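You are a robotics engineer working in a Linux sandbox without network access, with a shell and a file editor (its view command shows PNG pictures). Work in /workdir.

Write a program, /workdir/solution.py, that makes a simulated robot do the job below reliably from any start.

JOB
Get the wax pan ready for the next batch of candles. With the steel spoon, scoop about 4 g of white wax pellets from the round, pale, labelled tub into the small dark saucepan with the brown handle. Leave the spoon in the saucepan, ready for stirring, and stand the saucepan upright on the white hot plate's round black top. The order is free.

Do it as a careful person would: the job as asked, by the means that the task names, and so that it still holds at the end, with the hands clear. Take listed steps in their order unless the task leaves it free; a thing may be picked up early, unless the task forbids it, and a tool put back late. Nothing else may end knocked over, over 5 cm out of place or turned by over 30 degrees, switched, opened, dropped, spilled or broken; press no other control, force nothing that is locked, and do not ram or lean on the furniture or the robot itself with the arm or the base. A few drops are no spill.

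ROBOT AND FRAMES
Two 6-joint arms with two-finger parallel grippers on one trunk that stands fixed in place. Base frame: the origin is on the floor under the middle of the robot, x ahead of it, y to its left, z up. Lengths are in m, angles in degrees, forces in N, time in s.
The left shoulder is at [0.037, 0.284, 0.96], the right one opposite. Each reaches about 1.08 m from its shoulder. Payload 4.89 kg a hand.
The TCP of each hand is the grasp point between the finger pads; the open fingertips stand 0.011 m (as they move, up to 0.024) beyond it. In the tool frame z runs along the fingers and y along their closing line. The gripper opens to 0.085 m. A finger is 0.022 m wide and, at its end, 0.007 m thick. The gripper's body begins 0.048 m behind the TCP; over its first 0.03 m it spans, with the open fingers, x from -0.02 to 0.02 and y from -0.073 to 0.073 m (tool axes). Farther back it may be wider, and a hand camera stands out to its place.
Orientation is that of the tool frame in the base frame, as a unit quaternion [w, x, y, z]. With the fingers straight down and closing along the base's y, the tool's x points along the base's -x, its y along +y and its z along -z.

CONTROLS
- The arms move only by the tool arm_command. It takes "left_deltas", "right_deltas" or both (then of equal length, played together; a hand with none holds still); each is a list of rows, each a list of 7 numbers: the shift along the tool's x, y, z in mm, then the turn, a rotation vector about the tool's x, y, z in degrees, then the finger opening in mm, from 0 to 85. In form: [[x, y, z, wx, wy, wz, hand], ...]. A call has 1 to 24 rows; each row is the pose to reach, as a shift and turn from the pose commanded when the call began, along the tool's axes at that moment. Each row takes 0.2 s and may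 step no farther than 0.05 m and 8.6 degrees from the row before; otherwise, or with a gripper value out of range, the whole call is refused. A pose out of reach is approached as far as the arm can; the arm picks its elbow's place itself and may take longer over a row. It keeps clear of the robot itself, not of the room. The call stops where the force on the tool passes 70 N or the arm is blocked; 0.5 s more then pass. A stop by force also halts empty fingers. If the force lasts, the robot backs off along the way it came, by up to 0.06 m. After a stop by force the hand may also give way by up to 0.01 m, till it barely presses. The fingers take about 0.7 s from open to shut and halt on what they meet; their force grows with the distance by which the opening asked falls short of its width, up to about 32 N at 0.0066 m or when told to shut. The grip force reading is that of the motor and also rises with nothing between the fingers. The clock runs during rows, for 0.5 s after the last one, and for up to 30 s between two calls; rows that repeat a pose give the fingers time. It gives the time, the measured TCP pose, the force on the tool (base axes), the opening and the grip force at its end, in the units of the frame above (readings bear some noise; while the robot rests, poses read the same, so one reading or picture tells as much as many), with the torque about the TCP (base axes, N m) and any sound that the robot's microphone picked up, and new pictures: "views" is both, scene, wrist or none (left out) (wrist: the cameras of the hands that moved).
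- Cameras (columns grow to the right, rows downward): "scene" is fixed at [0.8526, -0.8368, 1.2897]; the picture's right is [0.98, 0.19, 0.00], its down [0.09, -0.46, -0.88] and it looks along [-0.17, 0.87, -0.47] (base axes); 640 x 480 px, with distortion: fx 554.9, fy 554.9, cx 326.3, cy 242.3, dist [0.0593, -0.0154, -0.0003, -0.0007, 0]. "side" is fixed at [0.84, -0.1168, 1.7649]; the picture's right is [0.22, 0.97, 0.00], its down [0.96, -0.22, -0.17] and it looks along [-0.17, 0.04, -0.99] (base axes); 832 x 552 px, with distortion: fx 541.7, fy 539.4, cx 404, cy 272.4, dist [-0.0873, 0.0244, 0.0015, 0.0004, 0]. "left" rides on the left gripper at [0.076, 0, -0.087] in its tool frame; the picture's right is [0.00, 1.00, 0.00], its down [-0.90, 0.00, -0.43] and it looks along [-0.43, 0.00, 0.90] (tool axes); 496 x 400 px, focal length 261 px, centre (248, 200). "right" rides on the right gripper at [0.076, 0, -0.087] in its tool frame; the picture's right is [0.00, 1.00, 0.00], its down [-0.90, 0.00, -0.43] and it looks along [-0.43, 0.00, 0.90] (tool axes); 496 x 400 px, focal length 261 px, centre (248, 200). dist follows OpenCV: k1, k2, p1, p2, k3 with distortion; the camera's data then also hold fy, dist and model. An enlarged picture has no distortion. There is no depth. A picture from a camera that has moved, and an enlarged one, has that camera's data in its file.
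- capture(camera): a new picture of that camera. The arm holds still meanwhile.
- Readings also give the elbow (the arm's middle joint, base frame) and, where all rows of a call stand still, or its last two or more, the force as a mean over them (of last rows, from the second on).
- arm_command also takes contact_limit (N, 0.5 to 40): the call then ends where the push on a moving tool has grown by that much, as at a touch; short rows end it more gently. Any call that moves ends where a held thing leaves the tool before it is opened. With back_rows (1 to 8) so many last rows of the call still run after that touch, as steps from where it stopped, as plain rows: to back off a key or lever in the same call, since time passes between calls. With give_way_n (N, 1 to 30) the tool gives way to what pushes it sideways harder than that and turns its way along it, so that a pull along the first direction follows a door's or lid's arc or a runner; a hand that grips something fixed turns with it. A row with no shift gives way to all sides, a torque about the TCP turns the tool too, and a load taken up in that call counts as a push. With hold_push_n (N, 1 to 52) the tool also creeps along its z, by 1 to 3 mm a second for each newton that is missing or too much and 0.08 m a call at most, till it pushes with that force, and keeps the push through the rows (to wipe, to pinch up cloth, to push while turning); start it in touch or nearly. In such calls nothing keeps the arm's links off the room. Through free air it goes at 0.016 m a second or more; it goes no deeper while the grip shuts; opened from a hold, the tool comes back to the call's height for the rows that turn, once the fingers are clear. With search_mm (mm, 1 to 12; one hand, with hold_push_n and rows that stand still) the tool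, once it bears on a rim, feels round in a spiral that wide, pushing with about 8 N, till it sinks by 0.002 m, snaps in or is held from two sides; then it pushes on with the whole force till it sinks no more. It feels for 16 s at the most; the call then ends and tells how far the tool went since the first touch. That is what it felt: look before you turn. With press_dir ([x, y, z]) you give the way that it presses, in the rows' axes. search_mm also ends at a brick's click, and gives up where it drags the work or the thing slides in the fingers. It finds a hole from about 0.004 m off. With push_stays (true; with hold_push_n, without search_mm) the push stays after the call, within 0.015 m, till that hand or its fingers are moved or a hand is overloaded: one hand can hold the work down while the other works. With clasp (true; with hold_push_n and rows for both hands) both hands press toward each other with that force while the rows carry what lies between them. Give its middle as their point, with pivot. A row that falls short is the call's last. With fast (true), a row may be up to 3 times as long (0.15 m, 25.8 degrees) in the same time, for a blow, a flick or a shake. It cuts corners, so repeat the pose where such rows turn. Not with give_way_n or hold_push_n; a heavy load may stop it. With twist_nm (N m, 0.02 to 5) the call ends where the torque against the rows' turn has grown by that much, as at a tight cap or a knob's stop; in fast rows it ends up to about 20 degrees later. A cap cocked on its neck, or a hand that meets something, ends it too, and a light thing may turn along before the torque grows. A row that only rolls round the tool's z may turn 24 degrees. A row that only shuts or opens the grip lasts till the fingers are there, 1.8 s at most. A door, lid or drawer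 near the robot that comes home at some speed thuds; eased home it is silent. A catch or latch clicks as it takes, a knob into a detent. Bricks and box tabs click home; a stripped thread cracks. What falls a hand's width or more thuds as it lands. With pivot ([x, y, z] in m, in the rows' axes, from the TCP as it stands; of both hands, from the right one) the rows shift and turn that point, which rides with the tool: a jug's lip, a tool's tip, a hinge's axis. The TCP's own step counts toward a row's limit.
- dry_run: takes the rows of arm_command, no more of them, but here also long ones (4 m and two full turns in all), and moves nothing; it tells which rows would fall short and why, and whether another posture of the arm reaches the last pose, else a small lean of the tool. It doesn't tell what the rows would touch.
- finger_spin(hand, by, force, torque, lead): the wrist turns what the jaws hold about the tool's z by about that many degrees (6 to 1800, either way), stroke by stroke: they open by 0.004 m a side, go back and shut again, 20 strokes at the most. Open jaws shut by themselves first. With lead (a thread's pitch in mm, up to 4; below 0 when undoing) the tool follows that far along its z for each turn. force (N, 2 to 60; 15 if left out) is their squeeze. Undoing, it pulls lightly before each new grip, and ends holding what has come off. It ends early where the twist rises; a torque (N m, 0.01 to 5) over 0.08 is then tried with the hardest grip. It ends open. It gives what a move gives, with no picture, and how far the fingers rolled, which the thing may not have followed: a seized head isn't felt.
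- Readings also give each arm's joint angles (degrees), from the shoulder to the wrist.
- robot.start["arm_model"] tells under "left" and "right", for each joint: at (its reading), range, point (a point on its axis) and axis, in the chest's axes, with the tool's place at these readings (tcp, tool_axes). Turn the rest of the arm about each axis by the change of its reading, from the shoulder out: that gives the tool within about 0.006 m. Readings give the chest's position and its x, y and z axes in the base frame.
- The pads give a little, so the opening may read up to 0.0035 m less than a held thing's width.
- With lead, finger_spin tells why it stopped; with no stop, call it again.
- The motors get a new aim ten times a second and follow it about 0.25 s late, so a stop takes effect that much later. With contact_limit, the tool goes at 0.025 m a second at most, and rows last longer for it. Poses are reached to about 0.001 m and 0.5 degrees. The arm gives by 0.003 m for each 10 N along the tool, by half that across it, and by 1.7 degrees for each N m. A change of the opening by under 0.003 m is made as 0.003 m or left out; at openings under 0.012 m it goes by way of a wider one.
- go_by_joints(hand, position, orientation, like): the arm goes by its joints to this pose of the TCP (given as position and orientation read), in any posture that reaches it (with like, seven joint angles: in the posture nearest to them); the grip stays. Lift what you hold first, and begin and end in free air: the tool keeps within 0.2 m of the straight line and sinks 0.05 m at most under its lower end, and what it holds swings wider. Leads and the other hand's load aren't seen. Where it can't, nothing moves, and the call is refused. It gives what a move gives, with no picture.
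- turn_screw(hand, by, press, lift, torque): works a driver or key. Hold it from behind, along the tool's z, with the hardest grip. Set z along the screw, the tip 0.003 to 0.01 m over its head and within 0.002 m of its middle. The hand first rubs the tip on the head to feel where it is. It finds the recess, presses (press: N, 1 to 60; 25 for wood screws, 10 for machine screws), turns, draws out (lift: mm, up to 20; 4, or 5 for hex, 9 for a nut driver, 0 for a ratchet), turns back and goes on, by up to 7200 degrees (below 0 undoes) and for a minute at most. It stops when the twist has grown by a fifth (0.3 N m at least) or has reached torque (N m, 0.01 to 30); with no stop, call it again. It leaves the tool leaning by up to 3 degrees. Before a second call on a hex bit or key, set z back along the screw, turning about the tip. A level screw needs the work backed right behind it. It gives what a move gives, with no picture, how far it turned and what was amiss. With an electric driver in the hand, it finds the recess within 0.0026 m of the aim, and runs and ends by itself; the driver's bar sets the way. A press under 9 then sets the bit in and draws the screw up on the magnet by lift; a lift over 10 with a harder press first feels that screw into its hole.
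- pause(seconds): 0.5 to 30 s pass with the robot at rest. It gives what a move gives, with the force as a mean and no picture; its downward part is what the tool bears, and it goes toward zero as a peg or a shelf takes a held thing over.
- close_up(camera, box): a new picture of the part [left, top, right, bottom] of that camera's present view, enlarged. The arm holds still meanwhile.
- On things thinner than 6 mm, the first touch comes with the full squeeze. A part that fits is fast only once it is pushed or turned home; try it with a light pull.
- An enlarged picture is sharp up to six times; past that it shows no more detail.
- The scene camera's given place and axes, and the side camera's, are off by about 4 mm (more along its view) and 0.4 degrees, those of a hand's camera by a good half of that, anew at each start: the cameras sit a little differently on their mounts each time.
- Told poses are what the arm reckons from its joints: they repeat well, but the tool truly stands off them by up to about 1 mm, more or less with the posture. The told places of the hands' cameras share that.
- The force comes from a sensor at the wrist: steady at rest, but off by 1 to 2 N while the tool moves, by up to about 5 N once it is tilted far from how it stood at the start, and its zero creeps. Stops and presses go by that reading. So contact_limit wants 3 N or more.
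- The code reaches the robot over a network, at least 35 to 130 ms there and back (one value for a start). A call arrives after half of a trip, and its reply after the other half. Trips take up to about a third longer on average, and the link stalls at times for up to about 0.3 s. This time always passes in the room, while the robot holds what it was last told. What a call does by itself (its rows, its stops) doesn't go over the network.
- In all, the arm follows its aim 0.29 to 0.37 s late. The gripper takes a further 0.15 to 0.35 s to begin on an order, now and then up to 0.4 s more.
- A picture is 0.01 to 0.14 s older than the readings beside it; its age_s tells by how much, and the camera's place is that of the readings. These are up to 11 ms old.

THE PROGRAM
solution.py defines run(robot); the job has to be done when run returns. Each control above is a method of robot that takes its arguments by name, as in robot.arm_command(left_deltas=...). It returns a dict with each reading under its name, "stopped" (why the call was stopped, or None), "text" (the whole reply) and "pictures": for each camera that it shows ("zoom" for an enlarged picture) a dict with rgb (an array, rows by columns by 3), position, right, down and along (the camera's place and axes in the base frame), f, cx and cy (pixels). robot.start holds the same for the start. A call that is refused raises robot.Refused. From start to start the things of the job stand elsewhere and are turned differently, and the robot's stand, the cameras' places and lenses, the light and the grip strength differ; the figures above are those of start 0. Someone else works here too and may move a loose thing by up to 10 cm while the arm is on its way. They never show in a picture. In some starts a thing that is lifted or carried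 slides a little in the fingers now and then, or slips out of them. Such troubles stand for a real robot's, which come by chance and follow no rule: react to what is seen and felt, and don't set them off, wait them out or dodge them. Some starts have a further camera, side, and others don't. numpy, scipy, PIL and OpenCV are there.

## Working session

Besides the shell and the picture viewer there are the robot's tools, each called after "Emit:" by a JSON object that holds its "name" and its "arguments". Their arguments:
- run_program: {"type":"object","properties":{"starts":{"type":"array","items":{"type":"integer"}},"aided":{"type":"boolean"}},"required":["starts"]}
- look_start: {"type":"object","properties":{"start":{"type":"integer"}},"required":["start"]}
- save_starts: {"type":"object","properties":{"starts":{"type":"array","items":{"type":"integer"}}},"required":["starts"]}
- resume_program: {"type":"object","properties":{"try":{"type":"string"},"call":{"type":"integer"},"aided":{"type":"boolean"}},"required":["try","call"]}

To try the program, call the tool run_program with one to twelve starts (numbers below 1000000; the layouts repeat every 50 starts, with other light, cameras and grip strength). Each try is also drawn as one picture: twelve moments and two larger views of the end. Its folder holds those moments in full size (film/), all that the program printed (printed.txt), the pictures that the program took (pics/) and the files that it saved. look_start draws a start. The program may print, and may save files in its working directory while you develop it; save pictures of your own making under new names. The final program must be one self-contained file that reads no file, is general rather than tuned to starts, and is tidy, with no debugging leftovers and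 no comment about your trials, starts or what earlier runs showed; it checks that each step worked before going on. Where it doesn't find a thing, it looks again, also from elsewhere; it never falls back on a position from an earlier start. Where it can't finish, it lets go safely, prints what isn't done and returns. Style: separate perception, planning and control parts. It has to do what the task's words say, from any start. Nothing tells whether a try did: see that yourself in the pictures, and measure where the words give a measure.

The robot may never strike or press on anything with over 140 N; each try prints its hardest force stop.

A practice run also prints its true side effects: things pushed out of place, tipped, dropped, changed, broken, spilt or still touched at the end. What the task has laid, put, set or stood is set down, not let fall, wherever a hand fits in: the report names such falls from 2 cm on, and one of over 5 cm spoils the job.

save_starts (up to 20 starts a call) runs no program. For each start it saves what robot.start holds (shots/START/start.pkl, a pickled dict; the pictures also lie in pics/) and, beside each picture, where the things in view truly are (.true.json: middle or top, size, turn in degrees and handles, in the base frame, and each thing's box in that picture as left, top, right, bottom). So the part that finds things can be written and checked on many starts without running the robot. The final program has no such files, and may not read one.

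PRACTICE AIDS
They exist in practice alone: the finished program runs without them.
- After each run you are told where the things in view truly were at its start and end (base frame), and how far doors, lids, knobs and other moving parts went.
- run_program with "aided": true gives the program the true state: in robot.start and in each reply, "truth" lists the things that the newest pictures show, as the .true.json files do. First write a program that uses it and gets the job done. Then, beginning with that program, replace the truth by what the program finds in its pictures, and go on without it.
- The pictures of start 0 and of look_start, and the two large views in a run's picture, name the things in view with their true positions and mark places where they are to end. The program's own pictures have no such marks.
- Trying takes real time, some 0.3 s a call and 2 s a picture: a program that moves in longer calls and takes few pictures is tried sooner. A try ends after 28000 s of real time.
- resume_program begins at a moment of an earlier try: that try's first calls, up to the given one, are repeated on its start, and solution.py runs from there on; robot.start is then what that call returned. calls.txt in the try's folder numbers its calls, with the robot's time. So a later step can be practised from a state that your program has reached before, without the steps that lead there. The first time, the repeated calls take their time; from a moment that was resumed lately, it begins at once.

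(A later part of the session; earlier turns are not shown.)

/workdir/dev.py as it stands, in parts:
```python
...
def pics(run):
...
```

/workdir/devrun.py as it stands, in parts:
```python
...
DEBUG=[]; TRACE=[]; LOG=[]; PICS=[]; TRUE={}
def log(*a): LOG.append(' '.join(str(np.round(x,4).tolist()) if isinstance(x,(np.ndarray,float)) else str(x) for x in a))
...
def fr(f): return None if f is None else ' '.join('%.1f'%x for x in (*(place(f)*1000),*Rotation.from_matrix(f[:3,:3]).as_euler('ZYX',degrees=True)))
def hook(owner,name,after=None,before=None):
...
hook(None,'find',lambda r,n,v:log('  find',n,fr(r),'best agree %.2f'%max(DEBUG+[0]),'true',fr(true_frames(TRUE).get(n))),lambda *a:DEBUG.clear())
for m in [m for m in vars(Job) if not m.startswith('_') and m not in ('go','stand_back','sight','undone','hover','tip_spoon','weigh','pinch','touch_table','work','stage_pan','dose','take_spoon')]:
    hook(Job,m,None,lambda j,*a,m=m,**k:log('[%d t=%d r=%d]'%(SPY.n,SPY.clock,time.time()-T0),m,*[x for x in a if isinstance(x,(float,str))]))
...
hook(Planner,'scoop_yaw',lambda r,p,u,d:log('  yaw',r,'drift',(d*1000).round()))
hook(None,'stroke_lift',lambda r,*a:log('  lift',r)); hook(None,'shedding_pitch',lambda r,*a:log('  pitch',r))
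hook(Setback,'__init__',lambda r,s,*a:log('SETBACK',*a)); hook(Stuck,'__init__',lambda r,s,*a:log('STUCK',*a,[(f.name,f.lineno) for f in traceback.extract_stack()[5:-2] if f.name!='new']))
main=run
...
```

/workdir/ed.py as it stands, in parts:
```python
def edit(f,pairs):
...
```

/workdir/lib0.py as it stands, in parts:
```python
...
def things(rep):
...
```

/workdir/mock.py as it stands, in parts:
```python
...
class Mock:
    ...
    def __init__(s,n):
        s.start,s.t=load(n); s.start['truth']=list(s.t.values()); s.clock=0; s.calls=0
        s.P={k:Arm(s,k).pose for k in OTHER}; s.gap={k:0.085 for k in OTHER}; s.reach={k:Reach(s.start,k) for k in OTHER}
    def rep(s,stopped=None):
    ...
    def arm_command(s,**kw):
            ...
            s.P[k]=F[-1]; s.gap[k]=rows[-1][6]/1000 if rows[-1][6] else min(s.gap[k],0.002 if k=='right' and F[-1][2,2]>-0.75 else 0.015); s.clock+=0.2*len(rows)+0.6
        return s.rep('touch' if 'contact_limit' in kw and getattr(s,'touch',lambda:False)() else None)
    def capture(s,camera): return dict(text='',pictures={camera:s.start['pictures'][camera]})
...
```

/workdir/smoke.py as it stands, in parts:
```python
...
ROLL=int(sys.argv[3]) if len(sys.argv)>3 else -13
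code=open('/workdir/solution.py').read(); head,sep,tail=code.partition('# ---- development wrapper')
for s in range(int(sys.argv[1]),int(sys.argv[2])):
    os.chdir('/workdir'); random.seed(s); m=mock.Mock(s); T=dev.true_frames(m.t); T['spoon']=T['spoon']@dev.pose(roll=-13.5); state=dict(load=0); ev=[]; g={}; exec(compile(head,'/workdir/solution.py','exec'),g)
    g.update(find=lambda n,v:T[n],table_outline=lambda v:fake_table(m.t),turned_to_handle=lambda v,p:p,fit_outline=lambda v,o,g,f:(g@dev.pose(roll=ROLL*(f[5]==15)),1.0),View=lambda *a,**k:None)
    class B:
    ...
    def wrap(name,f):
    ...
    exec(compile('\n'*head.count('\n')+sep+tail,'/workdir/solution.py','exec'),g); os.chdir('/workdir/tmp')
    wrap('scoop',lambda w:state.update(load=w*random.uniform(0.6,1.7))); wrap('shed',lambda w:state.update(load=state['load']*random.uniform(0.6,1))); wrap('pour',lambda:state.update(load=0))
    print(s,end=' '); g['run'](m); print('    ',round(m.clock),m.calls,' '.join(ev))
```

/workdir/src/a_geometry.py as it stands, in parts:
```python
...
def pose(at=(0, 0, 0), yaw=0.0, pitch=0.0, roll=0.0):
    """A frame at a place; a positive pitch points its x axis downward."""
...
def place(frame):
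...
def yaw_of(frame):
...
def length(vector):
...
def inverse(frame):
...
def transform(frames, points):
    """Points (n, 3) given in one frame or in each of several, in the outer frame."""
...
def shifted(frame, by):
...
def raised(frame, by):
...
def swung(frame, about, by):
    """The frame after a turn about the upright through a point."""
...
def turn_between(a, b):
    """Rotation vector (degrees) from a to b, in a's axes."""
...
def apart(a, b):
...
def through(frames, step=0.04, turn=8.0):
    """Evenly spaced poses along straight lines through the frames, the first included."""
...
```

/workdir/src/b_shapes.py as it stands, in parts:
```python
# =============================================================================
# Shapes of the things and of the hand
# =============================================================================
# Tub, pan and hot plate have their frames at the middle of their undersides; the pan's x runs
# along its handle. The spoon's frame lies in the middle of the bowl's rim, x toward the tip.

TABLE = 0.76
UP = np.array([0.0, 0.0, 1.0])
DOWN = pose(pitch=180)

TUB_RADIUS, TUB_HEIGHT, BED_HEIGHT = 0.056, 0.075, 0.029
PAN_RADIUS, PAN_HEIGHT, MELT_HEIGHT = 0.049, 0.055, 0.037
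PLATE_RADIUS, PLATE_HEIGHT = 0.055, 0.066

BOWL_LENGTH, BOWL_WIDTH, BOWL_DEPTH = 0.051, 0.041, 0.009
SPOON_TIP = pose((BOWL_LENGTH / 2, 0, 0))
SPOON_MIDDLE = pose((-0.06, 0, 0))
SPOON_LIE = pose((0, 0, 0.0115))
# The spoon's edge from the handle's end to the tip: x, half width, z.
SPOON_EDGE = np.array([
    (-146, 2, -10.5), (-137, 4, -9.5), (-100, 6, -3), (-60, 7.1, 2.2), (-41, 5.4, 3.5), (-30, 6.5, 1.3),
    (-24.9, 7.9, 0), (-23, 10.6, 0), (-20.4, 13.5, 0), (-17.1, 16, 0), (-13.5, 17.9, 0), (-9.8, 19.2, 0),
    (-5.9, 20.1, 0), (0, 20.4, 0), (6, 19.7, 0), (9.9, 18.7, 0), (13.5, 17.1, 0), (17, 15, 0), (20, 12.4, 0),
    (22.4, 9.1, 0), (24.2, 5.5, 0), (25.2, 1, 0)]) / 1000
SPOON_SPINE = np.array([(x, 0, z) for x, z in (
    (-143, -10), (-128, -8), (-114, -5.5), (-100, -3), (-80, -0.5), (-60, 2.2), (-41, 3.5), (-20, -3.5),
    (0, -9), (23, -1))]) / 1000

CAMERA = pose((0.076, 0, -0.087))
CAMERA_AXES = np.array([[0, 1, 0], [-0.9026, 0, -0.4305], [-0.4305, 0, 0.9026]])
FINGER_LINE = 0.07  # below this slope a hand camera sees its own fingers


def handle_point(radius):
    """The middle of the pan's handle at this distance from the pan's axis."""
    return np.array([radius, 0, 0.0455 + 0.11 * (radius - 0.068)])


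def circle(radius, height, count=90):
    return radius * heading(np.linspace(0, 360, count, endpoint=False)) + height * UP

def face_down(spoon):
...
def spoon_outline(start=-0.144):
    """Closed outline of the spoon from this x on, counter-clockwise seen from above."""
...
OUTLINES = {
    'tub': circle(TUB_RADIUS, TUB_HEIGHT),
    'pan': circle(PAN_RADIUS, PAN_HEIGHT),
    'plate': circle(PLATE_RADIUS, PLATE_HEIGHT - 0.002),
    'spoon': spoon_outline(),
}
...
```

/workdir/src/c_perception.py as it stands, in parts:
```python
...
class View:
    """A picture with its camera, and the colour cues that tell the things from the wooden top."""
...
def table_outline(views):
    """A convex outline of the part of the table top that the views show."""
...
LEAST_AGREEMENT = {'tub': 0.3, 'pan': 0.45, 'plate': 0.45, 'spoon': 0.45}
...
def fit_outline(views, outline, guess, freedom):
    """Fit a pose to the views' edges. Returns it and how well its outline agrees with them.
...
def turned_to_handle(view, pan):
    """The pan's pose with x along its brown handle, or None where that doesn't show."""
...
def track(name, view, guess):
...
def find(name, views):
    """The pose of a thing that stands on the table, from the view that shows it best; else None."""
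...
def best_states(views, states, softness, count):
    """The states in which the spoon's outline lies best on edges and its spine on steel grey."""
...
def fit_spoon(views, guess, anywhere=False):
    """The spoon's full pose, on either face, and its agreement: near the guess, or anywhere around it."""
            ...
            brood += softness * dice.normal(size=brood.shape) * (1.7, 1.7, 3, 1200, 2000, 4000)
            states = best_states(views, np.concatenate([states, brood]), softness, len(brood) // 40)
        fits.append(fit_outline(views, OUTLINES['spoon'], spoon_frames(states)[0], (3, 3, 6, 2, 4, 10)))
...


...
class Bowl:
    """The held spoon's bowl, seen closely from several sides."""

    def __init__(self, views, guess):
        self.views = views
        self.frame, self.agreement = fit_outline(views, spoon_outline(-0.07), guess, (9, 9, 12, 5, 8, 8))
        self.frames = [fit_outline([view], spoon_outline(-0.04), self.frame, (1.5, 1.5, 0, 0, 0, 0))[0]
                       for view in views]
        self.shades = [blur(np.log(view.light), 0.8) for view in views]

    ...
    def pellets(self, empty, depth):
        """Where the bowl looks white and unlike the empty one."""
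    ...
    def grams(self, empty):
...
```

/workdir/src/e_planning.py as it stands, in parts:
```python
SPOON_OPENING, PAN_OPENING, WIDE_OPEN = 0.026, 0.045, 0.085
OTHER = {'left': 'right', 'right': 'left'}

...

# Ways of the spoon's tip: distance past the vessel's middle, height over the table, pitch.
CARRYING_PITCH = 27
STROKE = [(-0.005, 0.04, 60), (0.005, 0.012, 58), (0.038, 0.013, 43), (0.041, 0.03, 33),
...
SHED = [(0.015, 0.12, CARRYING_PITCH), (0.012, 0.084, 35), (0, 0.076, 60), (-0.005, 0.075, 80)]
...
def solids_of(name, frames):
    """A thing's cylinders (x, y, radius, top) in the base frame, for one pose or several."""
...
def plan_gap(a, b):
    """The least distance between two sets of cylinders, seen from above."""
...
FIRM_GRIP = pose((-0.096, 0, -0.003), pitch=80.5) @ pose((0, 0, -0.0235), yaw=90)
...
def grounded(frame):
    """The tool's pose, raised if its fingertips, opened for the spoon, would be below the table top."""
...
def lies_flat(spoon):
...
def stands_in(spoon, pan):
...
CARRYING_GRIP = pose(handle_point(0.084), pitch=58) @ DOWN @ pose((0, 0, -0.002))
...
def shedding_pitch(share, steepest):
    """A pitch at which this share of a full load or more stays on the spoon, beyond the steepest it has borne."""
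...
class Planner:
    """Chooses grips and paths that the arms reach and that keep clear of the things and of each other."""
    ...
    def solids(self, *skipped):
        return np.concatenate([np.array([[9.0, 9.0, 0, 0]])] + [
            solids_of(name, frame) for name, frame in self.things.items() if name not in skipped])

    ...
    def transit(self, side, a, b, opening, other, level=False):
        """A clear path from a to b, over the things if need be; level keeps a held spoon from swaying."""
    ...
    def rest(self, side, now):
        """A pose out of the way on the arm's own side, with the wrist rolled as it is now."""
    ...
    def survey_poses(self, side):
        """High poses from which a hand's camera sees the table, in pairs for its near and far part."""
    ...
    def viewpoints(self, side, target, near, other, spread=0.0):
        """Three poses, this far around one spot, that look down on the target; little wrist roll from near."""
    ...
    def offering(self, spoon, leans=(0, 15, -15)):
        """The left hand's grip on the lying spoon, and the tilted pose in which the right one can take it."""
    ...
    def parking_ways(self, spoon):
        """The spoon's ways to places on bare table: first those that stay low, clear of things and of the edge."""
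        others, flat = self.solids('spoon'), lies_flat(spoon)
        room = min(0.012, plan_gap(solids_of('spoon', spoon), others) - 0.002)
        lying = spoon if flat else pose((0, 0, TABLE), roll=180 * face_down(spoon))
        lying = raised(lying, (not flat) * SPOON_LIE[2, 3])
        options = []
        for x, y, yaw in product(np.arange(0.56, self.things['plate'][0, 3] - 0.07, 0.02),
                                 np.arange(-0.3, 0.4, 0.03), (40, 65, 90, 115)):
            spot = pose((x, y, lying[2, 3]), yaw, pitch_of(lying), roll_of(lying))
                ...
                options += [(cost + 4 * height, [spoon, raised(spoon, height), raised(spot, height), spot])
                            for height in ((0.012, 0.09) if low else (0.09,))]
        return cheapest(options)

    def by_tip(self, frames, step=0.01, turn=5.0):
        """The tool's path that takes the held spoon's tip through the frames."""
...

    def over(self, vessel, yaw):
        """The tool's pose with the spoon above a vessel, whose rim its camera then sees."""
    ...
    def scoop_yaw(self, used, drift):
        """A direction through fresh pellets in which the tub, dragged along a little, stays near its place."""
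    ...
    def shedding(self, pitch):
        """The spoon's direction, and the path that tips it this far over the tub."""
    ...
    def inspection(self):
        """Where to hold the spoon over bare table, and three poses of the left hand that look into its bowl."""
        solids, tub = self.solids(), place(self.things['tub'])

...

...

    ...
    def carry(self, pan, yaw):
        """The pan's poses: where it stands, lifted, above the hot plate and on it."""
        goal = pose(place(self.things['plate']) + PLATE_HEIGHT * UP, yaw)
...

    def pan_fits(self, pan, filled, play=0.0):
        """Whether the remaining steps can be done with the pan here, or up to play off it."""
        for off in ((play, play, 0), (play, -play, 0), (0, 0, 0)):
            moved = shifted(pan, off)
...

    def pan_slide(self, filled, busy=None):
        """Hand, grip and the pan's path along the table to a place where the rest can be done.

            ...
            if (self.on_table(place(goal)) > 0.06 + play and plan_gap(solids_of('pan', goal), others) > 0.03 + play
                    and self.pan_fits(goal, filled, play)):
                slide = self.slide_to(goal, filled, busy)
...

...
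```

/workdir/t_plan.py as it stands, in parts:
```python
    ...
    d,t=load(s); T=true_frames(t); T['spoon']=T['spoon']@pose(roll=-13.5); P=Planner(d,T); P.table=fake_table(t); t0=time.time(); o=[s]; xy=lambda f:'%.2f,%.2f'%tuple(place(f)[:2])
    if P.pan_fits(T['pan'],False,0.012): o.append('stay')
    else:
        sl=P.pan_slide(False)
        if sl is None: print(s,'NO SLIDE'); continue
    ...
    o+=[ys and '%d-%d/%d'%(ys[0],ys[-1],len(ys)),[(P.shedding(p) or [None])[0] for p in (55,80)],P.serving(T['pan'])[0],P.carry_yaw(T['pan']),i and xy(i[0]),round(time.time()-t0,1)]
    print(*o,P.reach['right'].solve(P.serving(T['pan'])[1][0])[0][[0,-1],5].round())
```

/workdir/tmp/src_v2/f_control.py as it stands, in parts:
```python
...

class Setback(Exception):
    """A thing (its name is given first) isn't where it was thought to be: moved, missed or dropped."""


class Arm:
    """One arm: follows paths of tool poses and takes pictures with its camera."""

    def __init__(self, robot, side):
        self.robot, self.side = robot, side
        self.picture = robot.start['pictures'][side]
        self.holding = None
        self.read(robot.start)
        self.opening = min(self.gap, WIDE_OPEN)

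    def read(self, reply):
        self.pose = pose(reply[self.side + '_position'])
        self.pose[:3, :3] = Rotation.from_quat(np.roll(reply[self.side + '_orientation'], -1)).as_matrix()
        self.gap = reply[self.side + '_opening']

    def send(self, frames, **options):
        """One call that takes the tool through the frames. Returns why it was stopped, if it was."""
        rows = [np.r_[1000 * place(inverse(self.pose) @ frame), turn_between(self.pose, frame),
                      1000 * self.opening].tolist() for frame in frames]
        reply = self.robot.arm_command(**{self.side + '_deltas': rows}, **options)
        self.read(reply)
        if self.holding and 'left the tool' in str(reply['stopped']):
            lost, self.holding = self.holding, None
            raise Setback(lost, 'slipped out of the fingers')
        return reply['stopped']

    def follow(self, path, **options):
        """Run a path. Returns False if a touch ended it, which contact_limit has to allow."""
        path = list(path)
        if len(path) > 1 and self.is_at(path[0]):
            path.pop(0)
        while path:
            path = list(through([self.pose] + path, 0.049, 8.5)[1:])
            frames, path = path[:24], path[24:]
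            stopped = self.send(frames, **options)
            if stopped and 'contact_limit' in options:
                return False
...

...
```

```bash
cd /workdir && cat > /tmp/e1.py <<'EOF'
import sys; sys.path.insert(0,'/workdir')
from ed import edit
edit('/workdir/src/e_planning.py',[
("""        for x, y, yaw in product(np.arange(0.56, self.things['plate'][0, 3] - 0.07, 0.02),
                                 np.arange(-0.3, 0.4, 0.03), (40, 65, 90, 115)):""",
"""        for x, y, yaw in product(np.arange(0.56, plate[0] - 0.07, 0.02), np.arange(-0.3, plate[1] + 0.23, 0.03),
                                 (40, 65, 90, 115)):"""),
("others, flat = self.solids('spoon'), lies_flat(spoon)","others, flat, plate = self.solids('spoon'), lies_flat(spoon), place(self.things['plate'])"),
("""        lying = spoon if flat else pose((0, 0, TABLE), roll=180 * face_down(spoon))
        lying = raised(lying, (not flat) * SPOON_LIE[2, 3])
""","""        lying = spoon if flat else raised(SPOON_LIE, TABLE) @ pose(roll=180 * face_down(spoon))
"""),
("((0.012, 0.09) if low else (0.09,))","((LOW, HIGH) if low else (HIGH,))"),
("OTHER = {","LOW, HIGH = 0.012, 0.09\nOTHER = {"),
("\n# Ways of the spoon's tip","NO_SOLID = np.array([[9.0, 9.0, 0, 0]])\n\n# Ways of the spoon's tip"),
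("np.concatenate([np.array([[9.0, 9.0, 0, 0]])] + [","np.concatenate([NO_SOLID] + ["),
("    def by_tip(",'''    def spoon_lane(self):
        """The stretch of table that the spoon needs for a low way, if only the pan bars that."""
        def low_way():
            parking = self.parking(spoon)
            return parking[2] if parking and apart(*parking[2][:2]) < 2 * LOW else None

        spoon = self.things['spoon']
        if self.offering(spoon) or low_way():
            return NO_SOLID
        pan = self.things.pop('pan')
        way = low_way()
        self.things['pan'] = pan
        return solids_of('spoon', through(way, 0.02)) if way else NO_SOLID

    def by_tip('''),
(("    def pan_fits(self","        for off in"),'''    def pan_fits(self, pan, filled, play=0.0, lane=NO_SOLID):
        """Whether the remaining steps can be done with the pan here, or up to play off it."""
        if plan_gap(solids_of('pan', pan), lane) < 0.03:
            return False
'''),
("def pan_slide(self, filled, busy=None):","def pan_slide(self, filled, busy, lane):"),
("self.pan_fits(goal, filled, play)","self.pan_fits(goal, filled, play, lane)"),
])
edit('/workdir/src/c_perception.py',[
("""            states = best_states(views, np.concatenate([states, brood])""","""            brood[:, 5] = np.clip(brood[:, 5], face - 35, face + 35)
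            states = best_states(views, np.concatenate([states, brood])"""),
("""    def __init__(self, views, guess):
        self.views = views
        self.frame, self.agreement = fit_outline(views, spoon_outline(-0.07), guess, (9, 9, 12, 5, 8, 8))
""","""    def __init__(self, views, guess):
        self.views = views
        guesses = [guess @ swung(np.eye(4), SPOON_PINCH, yaw) for yaw in (0, -9, 9)]
        fits = [fit_outline(views, spoon_outline(-0.07), frame, (8, 18, 12, 5, 5, 5)) for frame in guesses]
        self.frame, self.agreement = max(fits, key=lambda fit: fit[1])
"""),
])
edit('/workdir/src/b_shapes.py',[("SPOON_LIE =","SPOON_PINCH = np.array([-0.11, 0, 0])\nSPOON_LIE =")])
edit('/workdir/src/f_control.py',[
(("class Setback","    def follow("),'''class Setback(Exception):
    """A thing isn't where it was thought to be: moved, missed or dropped, maybe near a known spot."""

    def __init__(self, name, what, near=None):
        super().__init__(f'The {name} {what}')
        self.name, self.near = name, near


class Arm:
    """One arm: follows paths of tool poses and takes pictures with its camera."""

    def __init__(self, robot, side, arms):
        self.robot, self.side, self.arms = robot, side, arms
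        self.picture = robot.start['pictures'][side]
        self.holding = None
        self.read(robot.start)
        self.opening = min(self.gap, WIDE_OPEN)

    @property
    def other(self):
        return self.arms[OTHER[self.side]]

    def read(self, reply):
        self.pose = pose(reply[self.side + '_position'])
        self.pose[:3, :3] = Rotation.from_quat(np.roll(reply[self.side + '_orientation'], -1)).as_matrix()
        self.gap = reply[self.side + '_opening']

    def send(self, frames, **options):
        """One call that takes the tool through the frames. Returns why it was stopped, if it was."""
        rows = [np.r_[1000 * place(inverse(self.pose) @ frame), turn_between(self.pose, frame),
                      1000 * self.opening].tolist() for frame in frames]
        reply = self.robot.arm_command(**{self.side + '_deltas': rows}, **options)
        for arm in (self, self.other):
            arm.read(reply)
            if arm.holding and (arm.gap < 0.0002 or f'{arm.side} hand): the held thing left' in str(reply['stopped'])):
                lost, arm.holding = arm.holding, None
                raise Setback(lost, 'slipped out of the fingers', place(arm.pose @ pose((0, 0, 0.06))))
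        return reply['stopped']

'''),
])
open('/workdir/src/g_job.py','w').write('''# =============================================================================
# The job
# =============================================================================

GRAMS = 4.0


def needed(plan, what):
    if plan is None:
        raise Stuck('found no way to ' + what)
    return plan


class Job:
    """The steps of the job. Each keeps its progress here, so that work can go on after a setback."""

    def __init__(self, robot):
        self.robot = robot
        self.things, self.arms = {}, {}
        self.plan = Planner(robot.start, self.things)
        self.arms.update({side: Arm(robot, side, self.arms) for side in OTHER})
        self.left, self.right = self.arms['left'], self.arms['right']
        self.tub_home = self.station = self.empty_bowl = self.camera_bias = None
        self.strokes = []
        self.load = self.poured = self.steepest = 0.0
        self.pan_staged = self.spoon_laid = self.pan_placed = False

    def work(self):
        self.survey()
        if not (self.spoon_laid or self.right.holding):
            self.locate_spoon()
            if self.poured and stands_in(self.things['spoon'], self.things['pan']):
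                self.reseat_spoon()
            else:
                self.make_room()
                self.take_spoon()
        if not self.poured:
            self.dose()
        if not self.spoon_laid:
            self.serve()
        self.carry_pan()

    def undone(self):
        steps = {'the pellets in the pan': self.poured, 'the spoon in the pan': self.spoon_laid,
                 'the pan on the hot plate': self.pan_placed}
        return [step for step, done in steps.items() if not done]

    # ---- Moving and looking ------------------------------------------------

    def go(self, arm, goal):
        level = bool(arm.holding and self.load)
        path = self.plan.transit(arm.side, arm.pose, goal, arm.opening, arm.other.pose, level)
        arm.follow(needed(path, f'move the {arm.side} arm'))

    def stand_back(self, arm):
        """Take an arm out of the other one's way; with the spoon it stays over the table."""
        goal = self.station[0] @ self.plan.spoon_hold if arm.holding else self.plan.rest(arm.side, arm.pose)
        if apart(arm.pose, goal) > 0.02:
            self.go(arm, goal)

    def survey(self):
        """Find the things on the table, looking from further places while one is missing."""
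        names = [name for name in OUTLINES if name != 'spoon' or not (self.right.holding or self.spoon_laid)]
        for turn in range(4):
            missing = [name for name in names if name not in self.things]
            if not missing:
                return
            if turn == 3:
                raise Stuck('found no ' + ' and no '.join(missing))
            views = self.survey_views(turn)
            if self.plan.table is None:
                self.plan.table = table_outline(views)
            found = {name: find(name, views) for name in (missing if turn else names)}
            self.things.update({name: frame for name, frame in found.items() if frame is not None})

    def survey_views(self, turn):
        views = []
        for arm in self.arms.values():
            if not arm.holding:
                self.stand_back(arm.other)
                for frame in self.plan.survey_poses(arm.side)[turn]:
                    self.go(arm, frame)
                    views.append(arm.look())
        fixed = [camera for camera in self.robot.start['pictures'] if turn and camera not in OTHER]
        return views + [View(self.robot.capture(camera=camera)['pictures'][camera], False) for camera in fixed]

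    def sight(self, arm, name):
        """Check with a hand's camera that a thing is still there, and take its exact place."""
        seen = track(name, arm.look(), self.things[name])
        if seen is None:
            raise Setback(name, 'is no longer in its place')
        self.things[name] = seen
        return seen

    def pinch(self, arm, name, least, most):
        """Shut the fingers and check that what they hold is as wide as it should be."""
        opening = arm.opening
        arm.grip(0)
        if not least < arm.gap < most:
            arm.grip(opening)
            arm.straight(arm.pose @ pose((0, 0, -0.07)), 0.02)
            raise Setback(name, 'was not between the fingers', place(arm.pose @ pose((0, 0, 0.1))))
        arm.holding = name

    def leave(self, arm, opening):
        arm.grip(opening)
        arm.straight(raised(arm.pose, 0.08), 0.02)

    # ---- Taking the spoon --------------------------------------------------

    def locate_spoon(self):
        """Look at the spoon from three sides and take its full pose."""
        middle = place(self.things['spoon'] @ SPOON_MIDDLE)
        arm = self.right if middle[1] < 0.1 else self.left
        self.stand_back(arm.other)
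        views = []
        for frame in needed(self.plan.viewpoints(arm.side, middle, arm.pose, arm.other.pose, 0.08), 'see the spoon'):
            self.go(arm, frame)
            views.append(arm.look())
        for anywhere, least in ((False, 0.65), (True, 0.42)):
            spoon, agreement = fit_spoon(views, self.things['spoon'], anywhere)
            if agreement > least:
                self.things['spoon'] = spoon
                return
        raise Setback('spoon', 'is not where it should be')

    def take_spoon(self):
        """The left hand offers the spoon to the right one; where it can't, the spoon is laid elsewhere first."""
        for _ in range(4):
            offer = self.plan.offering(self.things['spoon'])
            if offer:
                return self.hand_over(*offer)
            self.park_spoon()
            self.locate_spoon()
        raise Stuck('there is no room to take the spoon by its handle')

    def pinch_edges(self, arm, grip):
        """Feel down over the spoon and pinch it. Returns its pose, and the tool's in its frame."""
        self.stand_back(arm.other)
        arm.opening = SPOON_OPENING
        self.go(arm, raised(grounded(self.things['spoon'] @ grip), 0.09))
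        spoon = self.sight(arm, 'spoon')
        goal = grounded(spoon @ grip)
        arm.follow(through([arm.pose, raised(goal, 0.06), raised(goal, 0.014)], 0.02))
        arm.feel(raised(goal, -0.006), 3.5)
        height = arm.pose[2, 3] - goal[2, 3]
        if height > 0.004:
            raise Setback('spoon', 'could not be reached', place(goal))
        arm.straight(raised(goal, height + 0.001))
        self.pinch(arm, 'spoon', 0.006, 0.018)
        del self.things['spoon']
        return spoon, inverse(spoon) @ arm.pose

    def park_spoon(self):
        side, grip, way = needed(self.plan.parking(self.things['spoon']), 'lay the spoon within reach')
        arm = self.arms[side]
        hold = self.pinch_edges(arm, grip)[1]
        goal = grounded(way[-1] @ hold)
        arm.follow(through([arm.pose, way[1] @ hold, way[2] @ hold, raised(goal, 0.01)], 0.015))
        arm.feel(goal, 3.5)
        self.leave(arm, SPOON_OPENING)
        self.things['spoon'] = way[-1]

    def hand_over(self, grip, offered):
        left, right = self.left, self.right
        hold = self.pinch_edges(left, grip)[1]
        left.follow(through([left.pose, raised(left.pose, 0.008), offered @ hold], 0.008, 5))
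        right.opening = SPOON_OPENING
        self.go(right, offered @ FIRM_GRIP @ pose((0, 0, -0.07)))
        if left.gap < 0.006:
            raise Setback('spoon', 'twisted in the fingers', place(offered @ SPOON_MIDDLE))
        right.straight(offered @ FIRM_GRIP, 0.012)
        self.pinch(right, 'spoon', 0.001, 0.006)
        left.grip(SPOON_OPENING)
        self.plan.spoon_hold, self.empty_bowl = FIRM_GRIP, None
        self.station = needed(self.plan.inspection(), 'look into the spoon')
        left.straight(left.pose @ pose((0, 0, -0.06)), 0.02)
        self.stand_back(left)
        right.straight(raised(right.pose, 0.1), 0.02)

    def put_spoon_down(self):
        """Stand the bowl on bare table and let the handle slide off the opened fingers."""
        arm, spoon = self.right, self.station[0]
        self.stand_back(arm)
        arm.straight(raised(arm.pose, -0.08), 0.02)
        arm.feel(raised(arm.pose, -0.03), 3.5)
        arm.grip(SPOON_OPENING)
        arm.straight(arm.pose @ pose((0, 0, -0.07)), 0.008)
        return place(spoon @ SPOON_MIDDLE)

    # ---- Dosing ------------------------------------------------------------

    def dose(self):
        """Get the right load on the spoon: scoop while it is too small, shed over the tub while too large."""
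        if self.empty_bowl is None:
            self.weigh()
        for attempt in range(16):
            if abs(self.load - GRAMS) < min(0.3 + 0.05 * attempt, 0.7):
                return
            if self.load > GRAMS:
                self.shed(shedding_pitch(GRAMS / self.load, self.steepest))
            else:
                self.scoop()
            self.weigh()
        raise Stuck('the right amount of pellets would not stay on the spoon')

    def weigh(self):
        """Show the spoon to the left camera: measure its load and how it lies in the fingers."""
        spoon, eyes = self.station
        self.go(self.right, spoon @ self.plan.spoon_hold)
        views = []
        for eye in eyes:
            self.go(self.left, eye)
            views.append(self.left.close_up(place(spoon @ pose((-0.012, 0, 0))), 0.12))
        expected = self.right.pose @ inverse(self.plan.spoon_hold)
        bowl = Bowl(views, expected)
        if bowl.agreement < 0.35:
            self.shed(SHED[-1][2])
            raise Setback('spoon', 'lay badly in the fingers', self.put_spoon_down())
        if self.empty_bowl is None:
            offset = place(bowl.frame @ pose(SPOON_PINCH)) - place(expected @ pose(SPOON_PINCH))
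            self.empty_bowl, self.camera_bias = bowl, np.clip(offset, -0.004, 0.004)
        self.plan.spoon_hold = inverse(shifted(bowl.frame, -self.camera_bias)) @ self.right.pose
        self.load = bowl.grams(self.empty_bowl)

    def hover(self, name, yaw):
        """Hold the spoon over the tub or the pan. Returns how far that stands from where it was thought."""
        before = self.things[name]
        self.stand_back(self.left)
        self.go(self.right, self.plan.over(before, yaw))
        return place(self.sight(self.right, name)) - place(before)

    def scoop(self):
        if self.tub_home is None:
            self.hover('tub', needed(self.plan.scoop_yaw([], np.zeros(3)), 'scoop'))
            self.tub_home = place(self.things['tub'])
        yaw = needed(self.plan.scoop_yaw(self.strokes, place(self.things['tub']) - self.tub_home), 'scoop')
        self.hover('tub', yaw)
        self.strokes.append(yaw)
        self.steepest = 0.0
        for path in self.plan.scoop(yaw):
            self.right.follow(path)
        self.load = np.nan
        self.hover('tub', yaw)

    def shed(self, pitch):
        yaw, path = needed(self.plan.shedding(pitch), 'tip the spoon over the tub')
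        path = shifted(path, self.hover('tub', yaw))
        self.steepest = pitch
        self.right.follow(path)
        self.right.follow(path[::-1])

    def serve(self):
        """Turn the spoon over low in the pan, turn it back and leave it leaning on the rim."""
        arm = self.right
        self.stage_pan()
        yaw, paths = needed(self.plan.serving(self.things['pan']), 'empty the spoon into the pan')
        offset = self.hover('pan', yaw)
        pour, lay, way_back = (shifted(path, offset) for path in paths)
        self.poured, self.load = self.poured + self.load, 0.0
        arm.follow(pour)
        arm.follow(lay)
        arm.grip(SPOON_OPENING)
        self.things['spoon'], self.spoon_laid = arm.pose @ inverse(self.plan.spoon_hold), True
        arm.follow(way_back)

    def reseat_spoon(self):
        """Set a spoon that fell into the pan properly against the rim, away from the pan's handle."""
        side, grip, swing = needed(self.plan.reseating(self.things['spoon']), 'reach the spoon in the pan')
        arm, axis = self.arms[side], place(self.things['pan'])
        spoon, hold = self.pinch_edges(arm, grip)
        lifted = [swung(raised(spoon, 0.008), axis, angle) for angle in np.linspace(0, swing, 9)]
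        spoon = swung(spoon, axis, swing)
        arm.follow(through(lifted, 0.008) @ hold)
        arm.feel(spoon @ hold, 3.5)
        self.leave(arm, SPOON_OPENING)
        self.things['spoon'], self.spoon_laid = spoon, True

    # ---- The pan -----------------------------------------------------------

    def make_room(self):
        """While both hands are free, put the pan where it leaves some play and doesn't bar the spoon's way."""
        if not self.pan_staged:
            self.stage_pan(0.012, self.plan.spoon_lane())
            self.pan_staged = True

    def stage_pan(self, play=0.0, lane=NO_SOLID):
        """Slide and turn the pan on the table, if the arms can't do the rest where it stands."""
        pan, filled = self.things['pan'], self.spoon_laid
        if self.plan.pan_fits(pan, filled, play, lane):
            return
        slide = self.plan.pan_slide(filled, self.right.pose if self.right.holding else None, lane)
        if slide is None and play:
            return self.stage_pan()
        side, grip, path = needed(slide, 'bring the pan within reach')
        arm = self.arms[side]
        self.stand_back(arm.other)
        arm.opening = PAN_OPENING
        self.go(arm, raised(pan @ grip, 0.08))
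        seen = turned_to_handle(arm.look(), pan)
        if seen is None or abs(wrap(yaw_of(seen) - yaw_of(pan))) > 6:
            raise Setback('pan', 'is no longer in its place')
        self.take_handle(arm, pan @ grip)
        arm.follow(path @ grip)
        self.things['pan'] = path[-1]
        self.leave(arm, PAN_OPENING)

    def take_handle(self, arm, goal):
        arm.straight(raised(goal, 0.04), 0.02)
        if arm.feel(goal, 5):
            raise Setback('pan', 'could not be reached')
        self.pinch(arm, 'pan', 0.012, 0.024)

    def carry_pan(self):
        """The left hand carries the pan by its handle while the right camera watches the hot plate."""
        arm = self.left
        self.stage_pan()
        yaw = needed(self.plan.carry_yaw(self.things['pan']), 'carry the pan')
        goal = self.plan.carry(self.things['pan'], yaw)[-1]
        watch = self.plan.viewpoints('right', place(goal), self.right.pose, goal @ CARRYING_GRIP)
        self.go(self.right, needed(watch, 'see the hot plate')[0])
        arm.opening = PAN_OPENING
        self.go(arm, raised(self.things['pan'] @ CARRYING_GRIP, 0.05))
        pan = self.sight(arm, 'pan')
        self.take_handle(arm, pan @ CARRYING_GRIP)
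        self.sight(self.right, 'plate')
        standing = self.pan_in_hand(CARRYING_GRIP)
        hold = inverse(pan) @ arm.pose
        bias = hold @ inverse(standing)
        for stage in range(1, 5):
            arm.straight(self.plan.carry(pan, yaw)[stage] @ hold, 0.015, 4)
            hold = bias @ self.pan_in_hand(inverse(bias) @ hold)
            if stage == 3:
                self.check_plate(pan @ hold)
        goal = self.plan.carry(pan, yaw)[-1]
        arm.straight(raised(goal, 0.012) @ hold, 0.008, 3)
        if not arm.feel(raised(goal, -0.012) @ hold, 4):
            raise Stuck('the pan did not meet the hot plate')
        self.leave(arm, PAN_OPENING)
        self.check_result(goal, goal @ inverse(pan) @ self.things['spoon'])

    def pan_in_hand(self, hold):
        """The left tool's pose in the frame of the pan it holds, as its camera shows that."""
        arm = self.left
        seen, agreement = fit_outline([arm.look()], OUTLINES['pan'], arm.pose @ inverse(hold), (9, 9, 15, 0, 5, 2))
        return inverse(seen) @ arm.pose if agreement > LEAST_AGREEMENT['pan'] else hold

    def check_plate(self, way_back):
        try:
            self.sight(self.right, 'plate')
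        except Setback:
            self.left.straight(raised(way_back, self.left.pose[2, 3] - way_back[2, 3]), 0.015, 4)
            raise

    def check_result(self, pan, spoon):
        views = [arm.look() for arm in self.arms.values()]
        self.pan_placed = any(track('pan', view, pan) is not None for view in views)
        spoon, agreement = fit_spoon(views, spoon)
        self.spoon_laid = agreement > 0.25 and stands_in(spoon, pan)

    # ---- Trouble -----------------------------------------------------------

    def recover(self, setback):
        """Forget what was known of the thing and take the hands clear, ready to look again."""
        self.things.pop(setback.name, None)
        if setback.name == 'tub':
            self.tub_home = None
        if setback.name == 'spoon':
            self.load = 0.0
            self.plan.necks.reverse()
            if setback.near is not None:
                self.things['spoon'] = pose((*setback.near[:2], TABLE)) @ SPOON_LIE @ inverse(SPOON_MIDDLE)
        self.free_hands()

    def free_hands(self):
        """Set down straight below what is held from above, and lift low hands."""
        for arm in self.arms.values():
            if arm.holding and arm.pose[2, 2] < -0.5 and (arm is self.left or arm.holding == 'pan'):
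                arm.feel(raised(arm.pose, -0.11), 4)
                self.leave(arm, PAN_OPENING)
            if arm.pose[2, 3] < TABLE + 0.13:
                arm.straight(raised(arm.pose, TABLE + 0.14 - arm.pose[2, 3]), 0.02)

    def let_go(self):
        self.free_hands()
        if self.right.holding:
            if self.load:
                self.shed(SHED[-1][2])
            self.put_spoon_down()
            self.free_hands()


def run(robot):
    job = Job(robot)
    try:
        for _ in range(10):
            try:
                job.work()
                break
            except Setback as setback:
                print(f'{setback}; looking again.')
                job.recover(setback)
    except (Stuck, Setback, robot.Refused) as trouble:
        print(f'Stopping: {trouble}.')
    try:
        job.let_go()
    except (Stuck, Setback, robot.Refused) as trouble:
        print(f'Could not take the hands clear: {trouble}.')
    if job.undone():
        print('Not done: ' + '; '.join(job.undone()) + '.')
    else:
        print(f'Done, with about {job.poured:.1f} g of pellets.')
''')
edit('/workdir/src/e_planning.py',[
(("        \"\"\"The pan's poses: where","    def pan_fits"),'''        """The pan's poses: where it stands, just off the table, lifted, beside the hot plate, above it and on it."""
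        goal = pose(place(self.things['plate']) + PLATE_HEIGHT * UP, yaw)
        way = through([raised(pan, goal[2, 3] + 0.025 - pan[2, 3]), raised(goal, 0.025)], 0.01)
        beside = way[np.abs(apart(way, way[-1]) - 0.14).argmin()]
        return [pan, raised(pan, LOW), way[0], beside, way[-1], goal]

'''),
])
edit('/workdir/t_plan.py',[("if P.pan_fits(T['pan'],False,0.012):","lane=P.spoon_lane()\n    if P.pan_fits(T['pan'],False,0.012,lane):"),("P.pan_slide(False)","P.pan_slide(False,None,lane)"),(",P.reach['right'].solve(P.serving(T['pan'])[1][0])[0][[0,-1],5].round()","")])
edit('/workdir/mock.py',[("Arm(s,k)","Arm(s,k,{})"),("getattr(s,'touch',lambda:False)()","kw['contact_limit']==4")])
edit('/workdir/smoke.py',[("View=lambda","fit_spoon=lambda v,g,a=0:(g,1),View=lambda"),("wrap('scoop',lambda w:state.update(load=w*random.uniform(0.6,1.7)))","wrap('scoop',lambda:state.update(load=4*random.uniform(0.7,1.4)))"),("random.uniform(0.6,1))); wrap('pour'","random.uniform(0.8,1))); wrap('serve'")])
edit('/workdir/devrun.py',[("hook(None,'stroke_lift',lambda r,*a:log('  lift',r)); ","hook(None,'fit_spoon',lambda r,*a:log('  SPOON',fr(r[0]),'agree %.2f'%r[1],a[2:],'steel spoon' in TRUE and (((transform(r[0],np.array([[-0.060,0,-0.003]]))[0]-TRUE['steel spoon']['centre'])*1000).round().tolist(),TRUE['steel spoon'].get('tilt'))))\nhook(Job,'pan_in_hand',lambda r,j,h:log('  inhand',fr(CARRYING_GRIP@inverse(r)),'%.2f'%DEBUG[-1]))\n"),
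("'touch_table','work'","'pan_in_hand','survey_views','leave','free_hands','make_room','work'"),("log('SETBACK',*a)","log('SETBACK',*a[:2])")])
EOF
python /tmp/e1.py; python t_plan.py "(0,8,10,28,31)"; sh build.sh; python smoke.py 0 12
```

```text
0 stay r x-44 park 0.86,0.12/65/HI 0-105/8 [90, 90] 75 95 0.84,-0.16 1.3
8 0.74,0.08 r x-44 park 0.84,0.03/90/lo 0-120/9 [90, 90] 30 110 0.84,-0.06 0.8
10 0.68,-0.04 r x-44 park 0.78,-0.06/115/lo 0-105/8 [90, 90] 75 110 0.66,-0.10 0.7
28 0.68,0.00 r x-44 park 0.82,0.06/65/HI 0-105/8 [90, 90] 75 110 0.66,-0.16 0.5
31 0.70,0.22 r x-56 park 0.82,0.15/65/HI 0-105/8 [90, 90] 75 110 0.76,-0.12 1.1
2 Done, with about 4.4 g of pellets.
     211 98 sc sh sh se
0 Done, with about 4.3 g of pellets.
     200 90 sc sh sh se
1 Done, with about 4.2 g of pellets.
     212 97 sc sc sh sh se
2 Done, with about 4.4 g of pellets.
     211 98 sc sh sh se
3 Done, with about 4.3 g of pellets.
     176 82 sc sc se
4 Done, with about 3.9 g of pellets.
     203 90 sc sc sc se
5 Done, with about 4.3 g of pellets.
     165 79 sc sh se
6 Done, with about 4.3 g of pellets.
     177 82 sc sh sh se
7 Done, with about 3.7 g of pellets.
     147 70 sc se
8 Done, with about 4.3 g of pellets.
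     236 107 sc sc sh sh se
9 Done, with about 4.1 g of pellets.
     151 72 sc se
10 Done, with about 3.9 g of pellets.
     191 88 sc sh se
11 Done, with about 4.1 g of pellets.
     150 72 sc se
```

```bash
cd /workdir && cat > /tmp/e1.py <<'EOF'
import sys; sys.path.insert(0,'/workdir')
from ed import edit
edit('/workdir/src/e_planning.py',[
("        return solids_of('spoon', through(way, 0.02)) if way else NO_SOLID","        return np.r_[solids_of('spoon', through(way, 0.02)), [[*place(way[-1] @ SPOON_MIDDLE)[:2], 0.06, 0]]] if way else NO_SOLID"),
("solids, tub = self.solids(), place","solids, tub = self.solids('spoon'), place")])
edit('/workdir/src/g_job.py',[
("""        if self.empty_bowl is None:
            self.weigh()
        for attempt in range(16):
""","""        for attempt in range(16):
            self.weigh()
"""),("0.3 + 0.05 * attempt","0.25 + 0.05 * attempt"),
("                self.scoop()\n            self.weigh()\n","                self.scoop()\n"),
(("        if self.tub_home is None:\n            self.hover","        for path in self.plan.scoop"),'''        drift = np.zeros(3) if self.tub_home is None else place(self.things['tub']) - self.tub_home
        yaw = needed(self.plan.scoop_yaw(self.strokes, drift), 'scoop')
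        self.hover('tub', yaw)
        if self.tub_home is None:
            self.tub_home = place(self.things['tub'])
        self.strokes.append(yaw)
        self.load, self.steepest = GRAMS, 0.0
'''),("        self.load = np.nan\n",""),
("        hold = self.pinch_edges(left, grip)[1]\n","        station = needed(self.plan.inspection(), 'look into the spoon')\n        hold = self.pinch_edges(left, grip)[1]\n"),
("""        left.grip(SPOON_OPENING)
        self.plan.spoon_hold, self.empty_bowl = FIRM_GRIP, None
        self.station = needed(self.plan.inspection(), 'look into the spoon')
""","""        self.plan.spoon_hold, self.station, self.empty_bowl = FIRM_GRIP, station, None
        left.grip(SPOON_OPENING)
"""),
("            self.load = 0.0\n            self.plan.necks","            self.load, self.station = 0.0, None\n            self.plan.necks"),
("if arm.holding and arm.pose[2, 2] < -0.5 and (arm is self.left or arm.holding == 'pan'):","if arm.holding and not (arm is self.right and self.station):"),
])
EOF
python /tmp/e1.py; python t_plan.py "(0,8,10,28,31)"; sh build.sh; python smoke.py 0 2; cat > mv.py <<'EOF'
from dev import *
for run in sys.argv[1:]:
    last={}
    for p in pics(run):
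        for n in ('wax pan','hot plate ring','wax pellet tub'):
            t=p['truth'][n]; k=(np.array(t.get('centre',t.get('top'))),t['yaw'])
            if n in last and (length(k[0]-last[n][0])>0.0016 or abs(k[1]-last[n][1])>1.5): print(run,p['call'],n,((k[0]-last[n][0])*1000).round(),k[1]-last[n][1])
            last[n]=k
EOF
python mv.py 028_start12; grep "^\[" runs/028_start12/log.txt | tr '\n' ' ' | cut -c1-900; grep "find spoon" runs/028_start12/log.txt
```

```text
0 0.70,-0.04 r x-44 park 0.82,-0.06/90/lo 0-105/8 [90, 90] 75 110 0.84,-0.16 1.2
8 0.74,0.08 r x-44 park 0.84,0.03/90/lo 0-120/9 [90, 90] 30 110 0.84,-0.06 0.9
10 0.68,0.04 r x-44 park 0.78,-0.00/90/lo 0-105/8 [90, 90] 75 110 0.66,-0.08 0.7
28 0.70,0.14 r x-44 park 0.78,0.06/90/lo 0-105/8 [90, 90] 75 110 0.66,-0.16 0.5
31 0.70,0.22 r x-56 park 0.82,0.15/65/HI 0-105/8 [90, 90] 75 110 0.76,-0.12 1.2
2 Done, with about 4.4 g of pellets.
     210 97 sc sh sh se
0 Done, with about 4.3 g of pellets.
     213 97 sc sh sh se
1 Done, with about 4.2 g of pellets.
     211 96 sc sc sh sh se
028_start12 23 wax pan [-21.  15.   0.] 254.0
028_start12 34 hot plate ring [-1.  2.  0.] -2.0
028_start12 151 wax pan [-5.  8.  0.] 6.0
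[0 t=0 r=0] survey [13 t=46 r=181] take_handle [18 t=61 r=212] leave 0.045 [21 t=67 r=223] park_spoon [21 t=67 r=223] near_spoon [23 t=71 r=232] pinch_neck [29 t=85 r=269] leave 0.026 [31 t=88 r=275] near_spoon [34 t=96 r=292] hand_over [34 t=96 r=292] pinch_neck [56 t=140 r=405] scoop 4.0 [69 t=169 r=500] shed 0.8051 [92 t=218 r=621] scoop 0.6231 [93 t=221 r=628] recover spoon [93 t=221 r=628] survey [104 t=243 r=688] park_spoon [104 t=243 r=688] near_spoon [106 t=263 r=723] pinch_neck [111 t=273 r=741] recover spoon [112 t=275 r=745] survey [122 t=293 r=796] park_spoon [122 t=293 r=796] near_spoon [124 t=313 r=833] pinch_neck [130 t=328 r=860] leave 0.026 [132 t=331 r=865] near_spoon [135 t=341 r=882] hand_over [135 t=341 r=882] pinch_neck [156 t=386 r=992] put_spoon_down [160 t=396 r=1010] let_go [160 t=396 r=1010] recover 
  find spoon 906.1 -168.0 771.5 86.8 0.0 13.5 best agree 0.78 true 906.2 -170.2 771.5 85.0 0.0 0.0
  find spoon 801.3 -302.0 771.5 104.2 0.0 -13.5 best agree 0.81 true 800.5 -305.0 771.5 105.0 0.0 0.0
  find spoon 807.1 -244.6 771.5 103.6 0.0 0.0 best agree 0.82 true 806.5 -246.5 771.5 103.0 0.0 0.0
```

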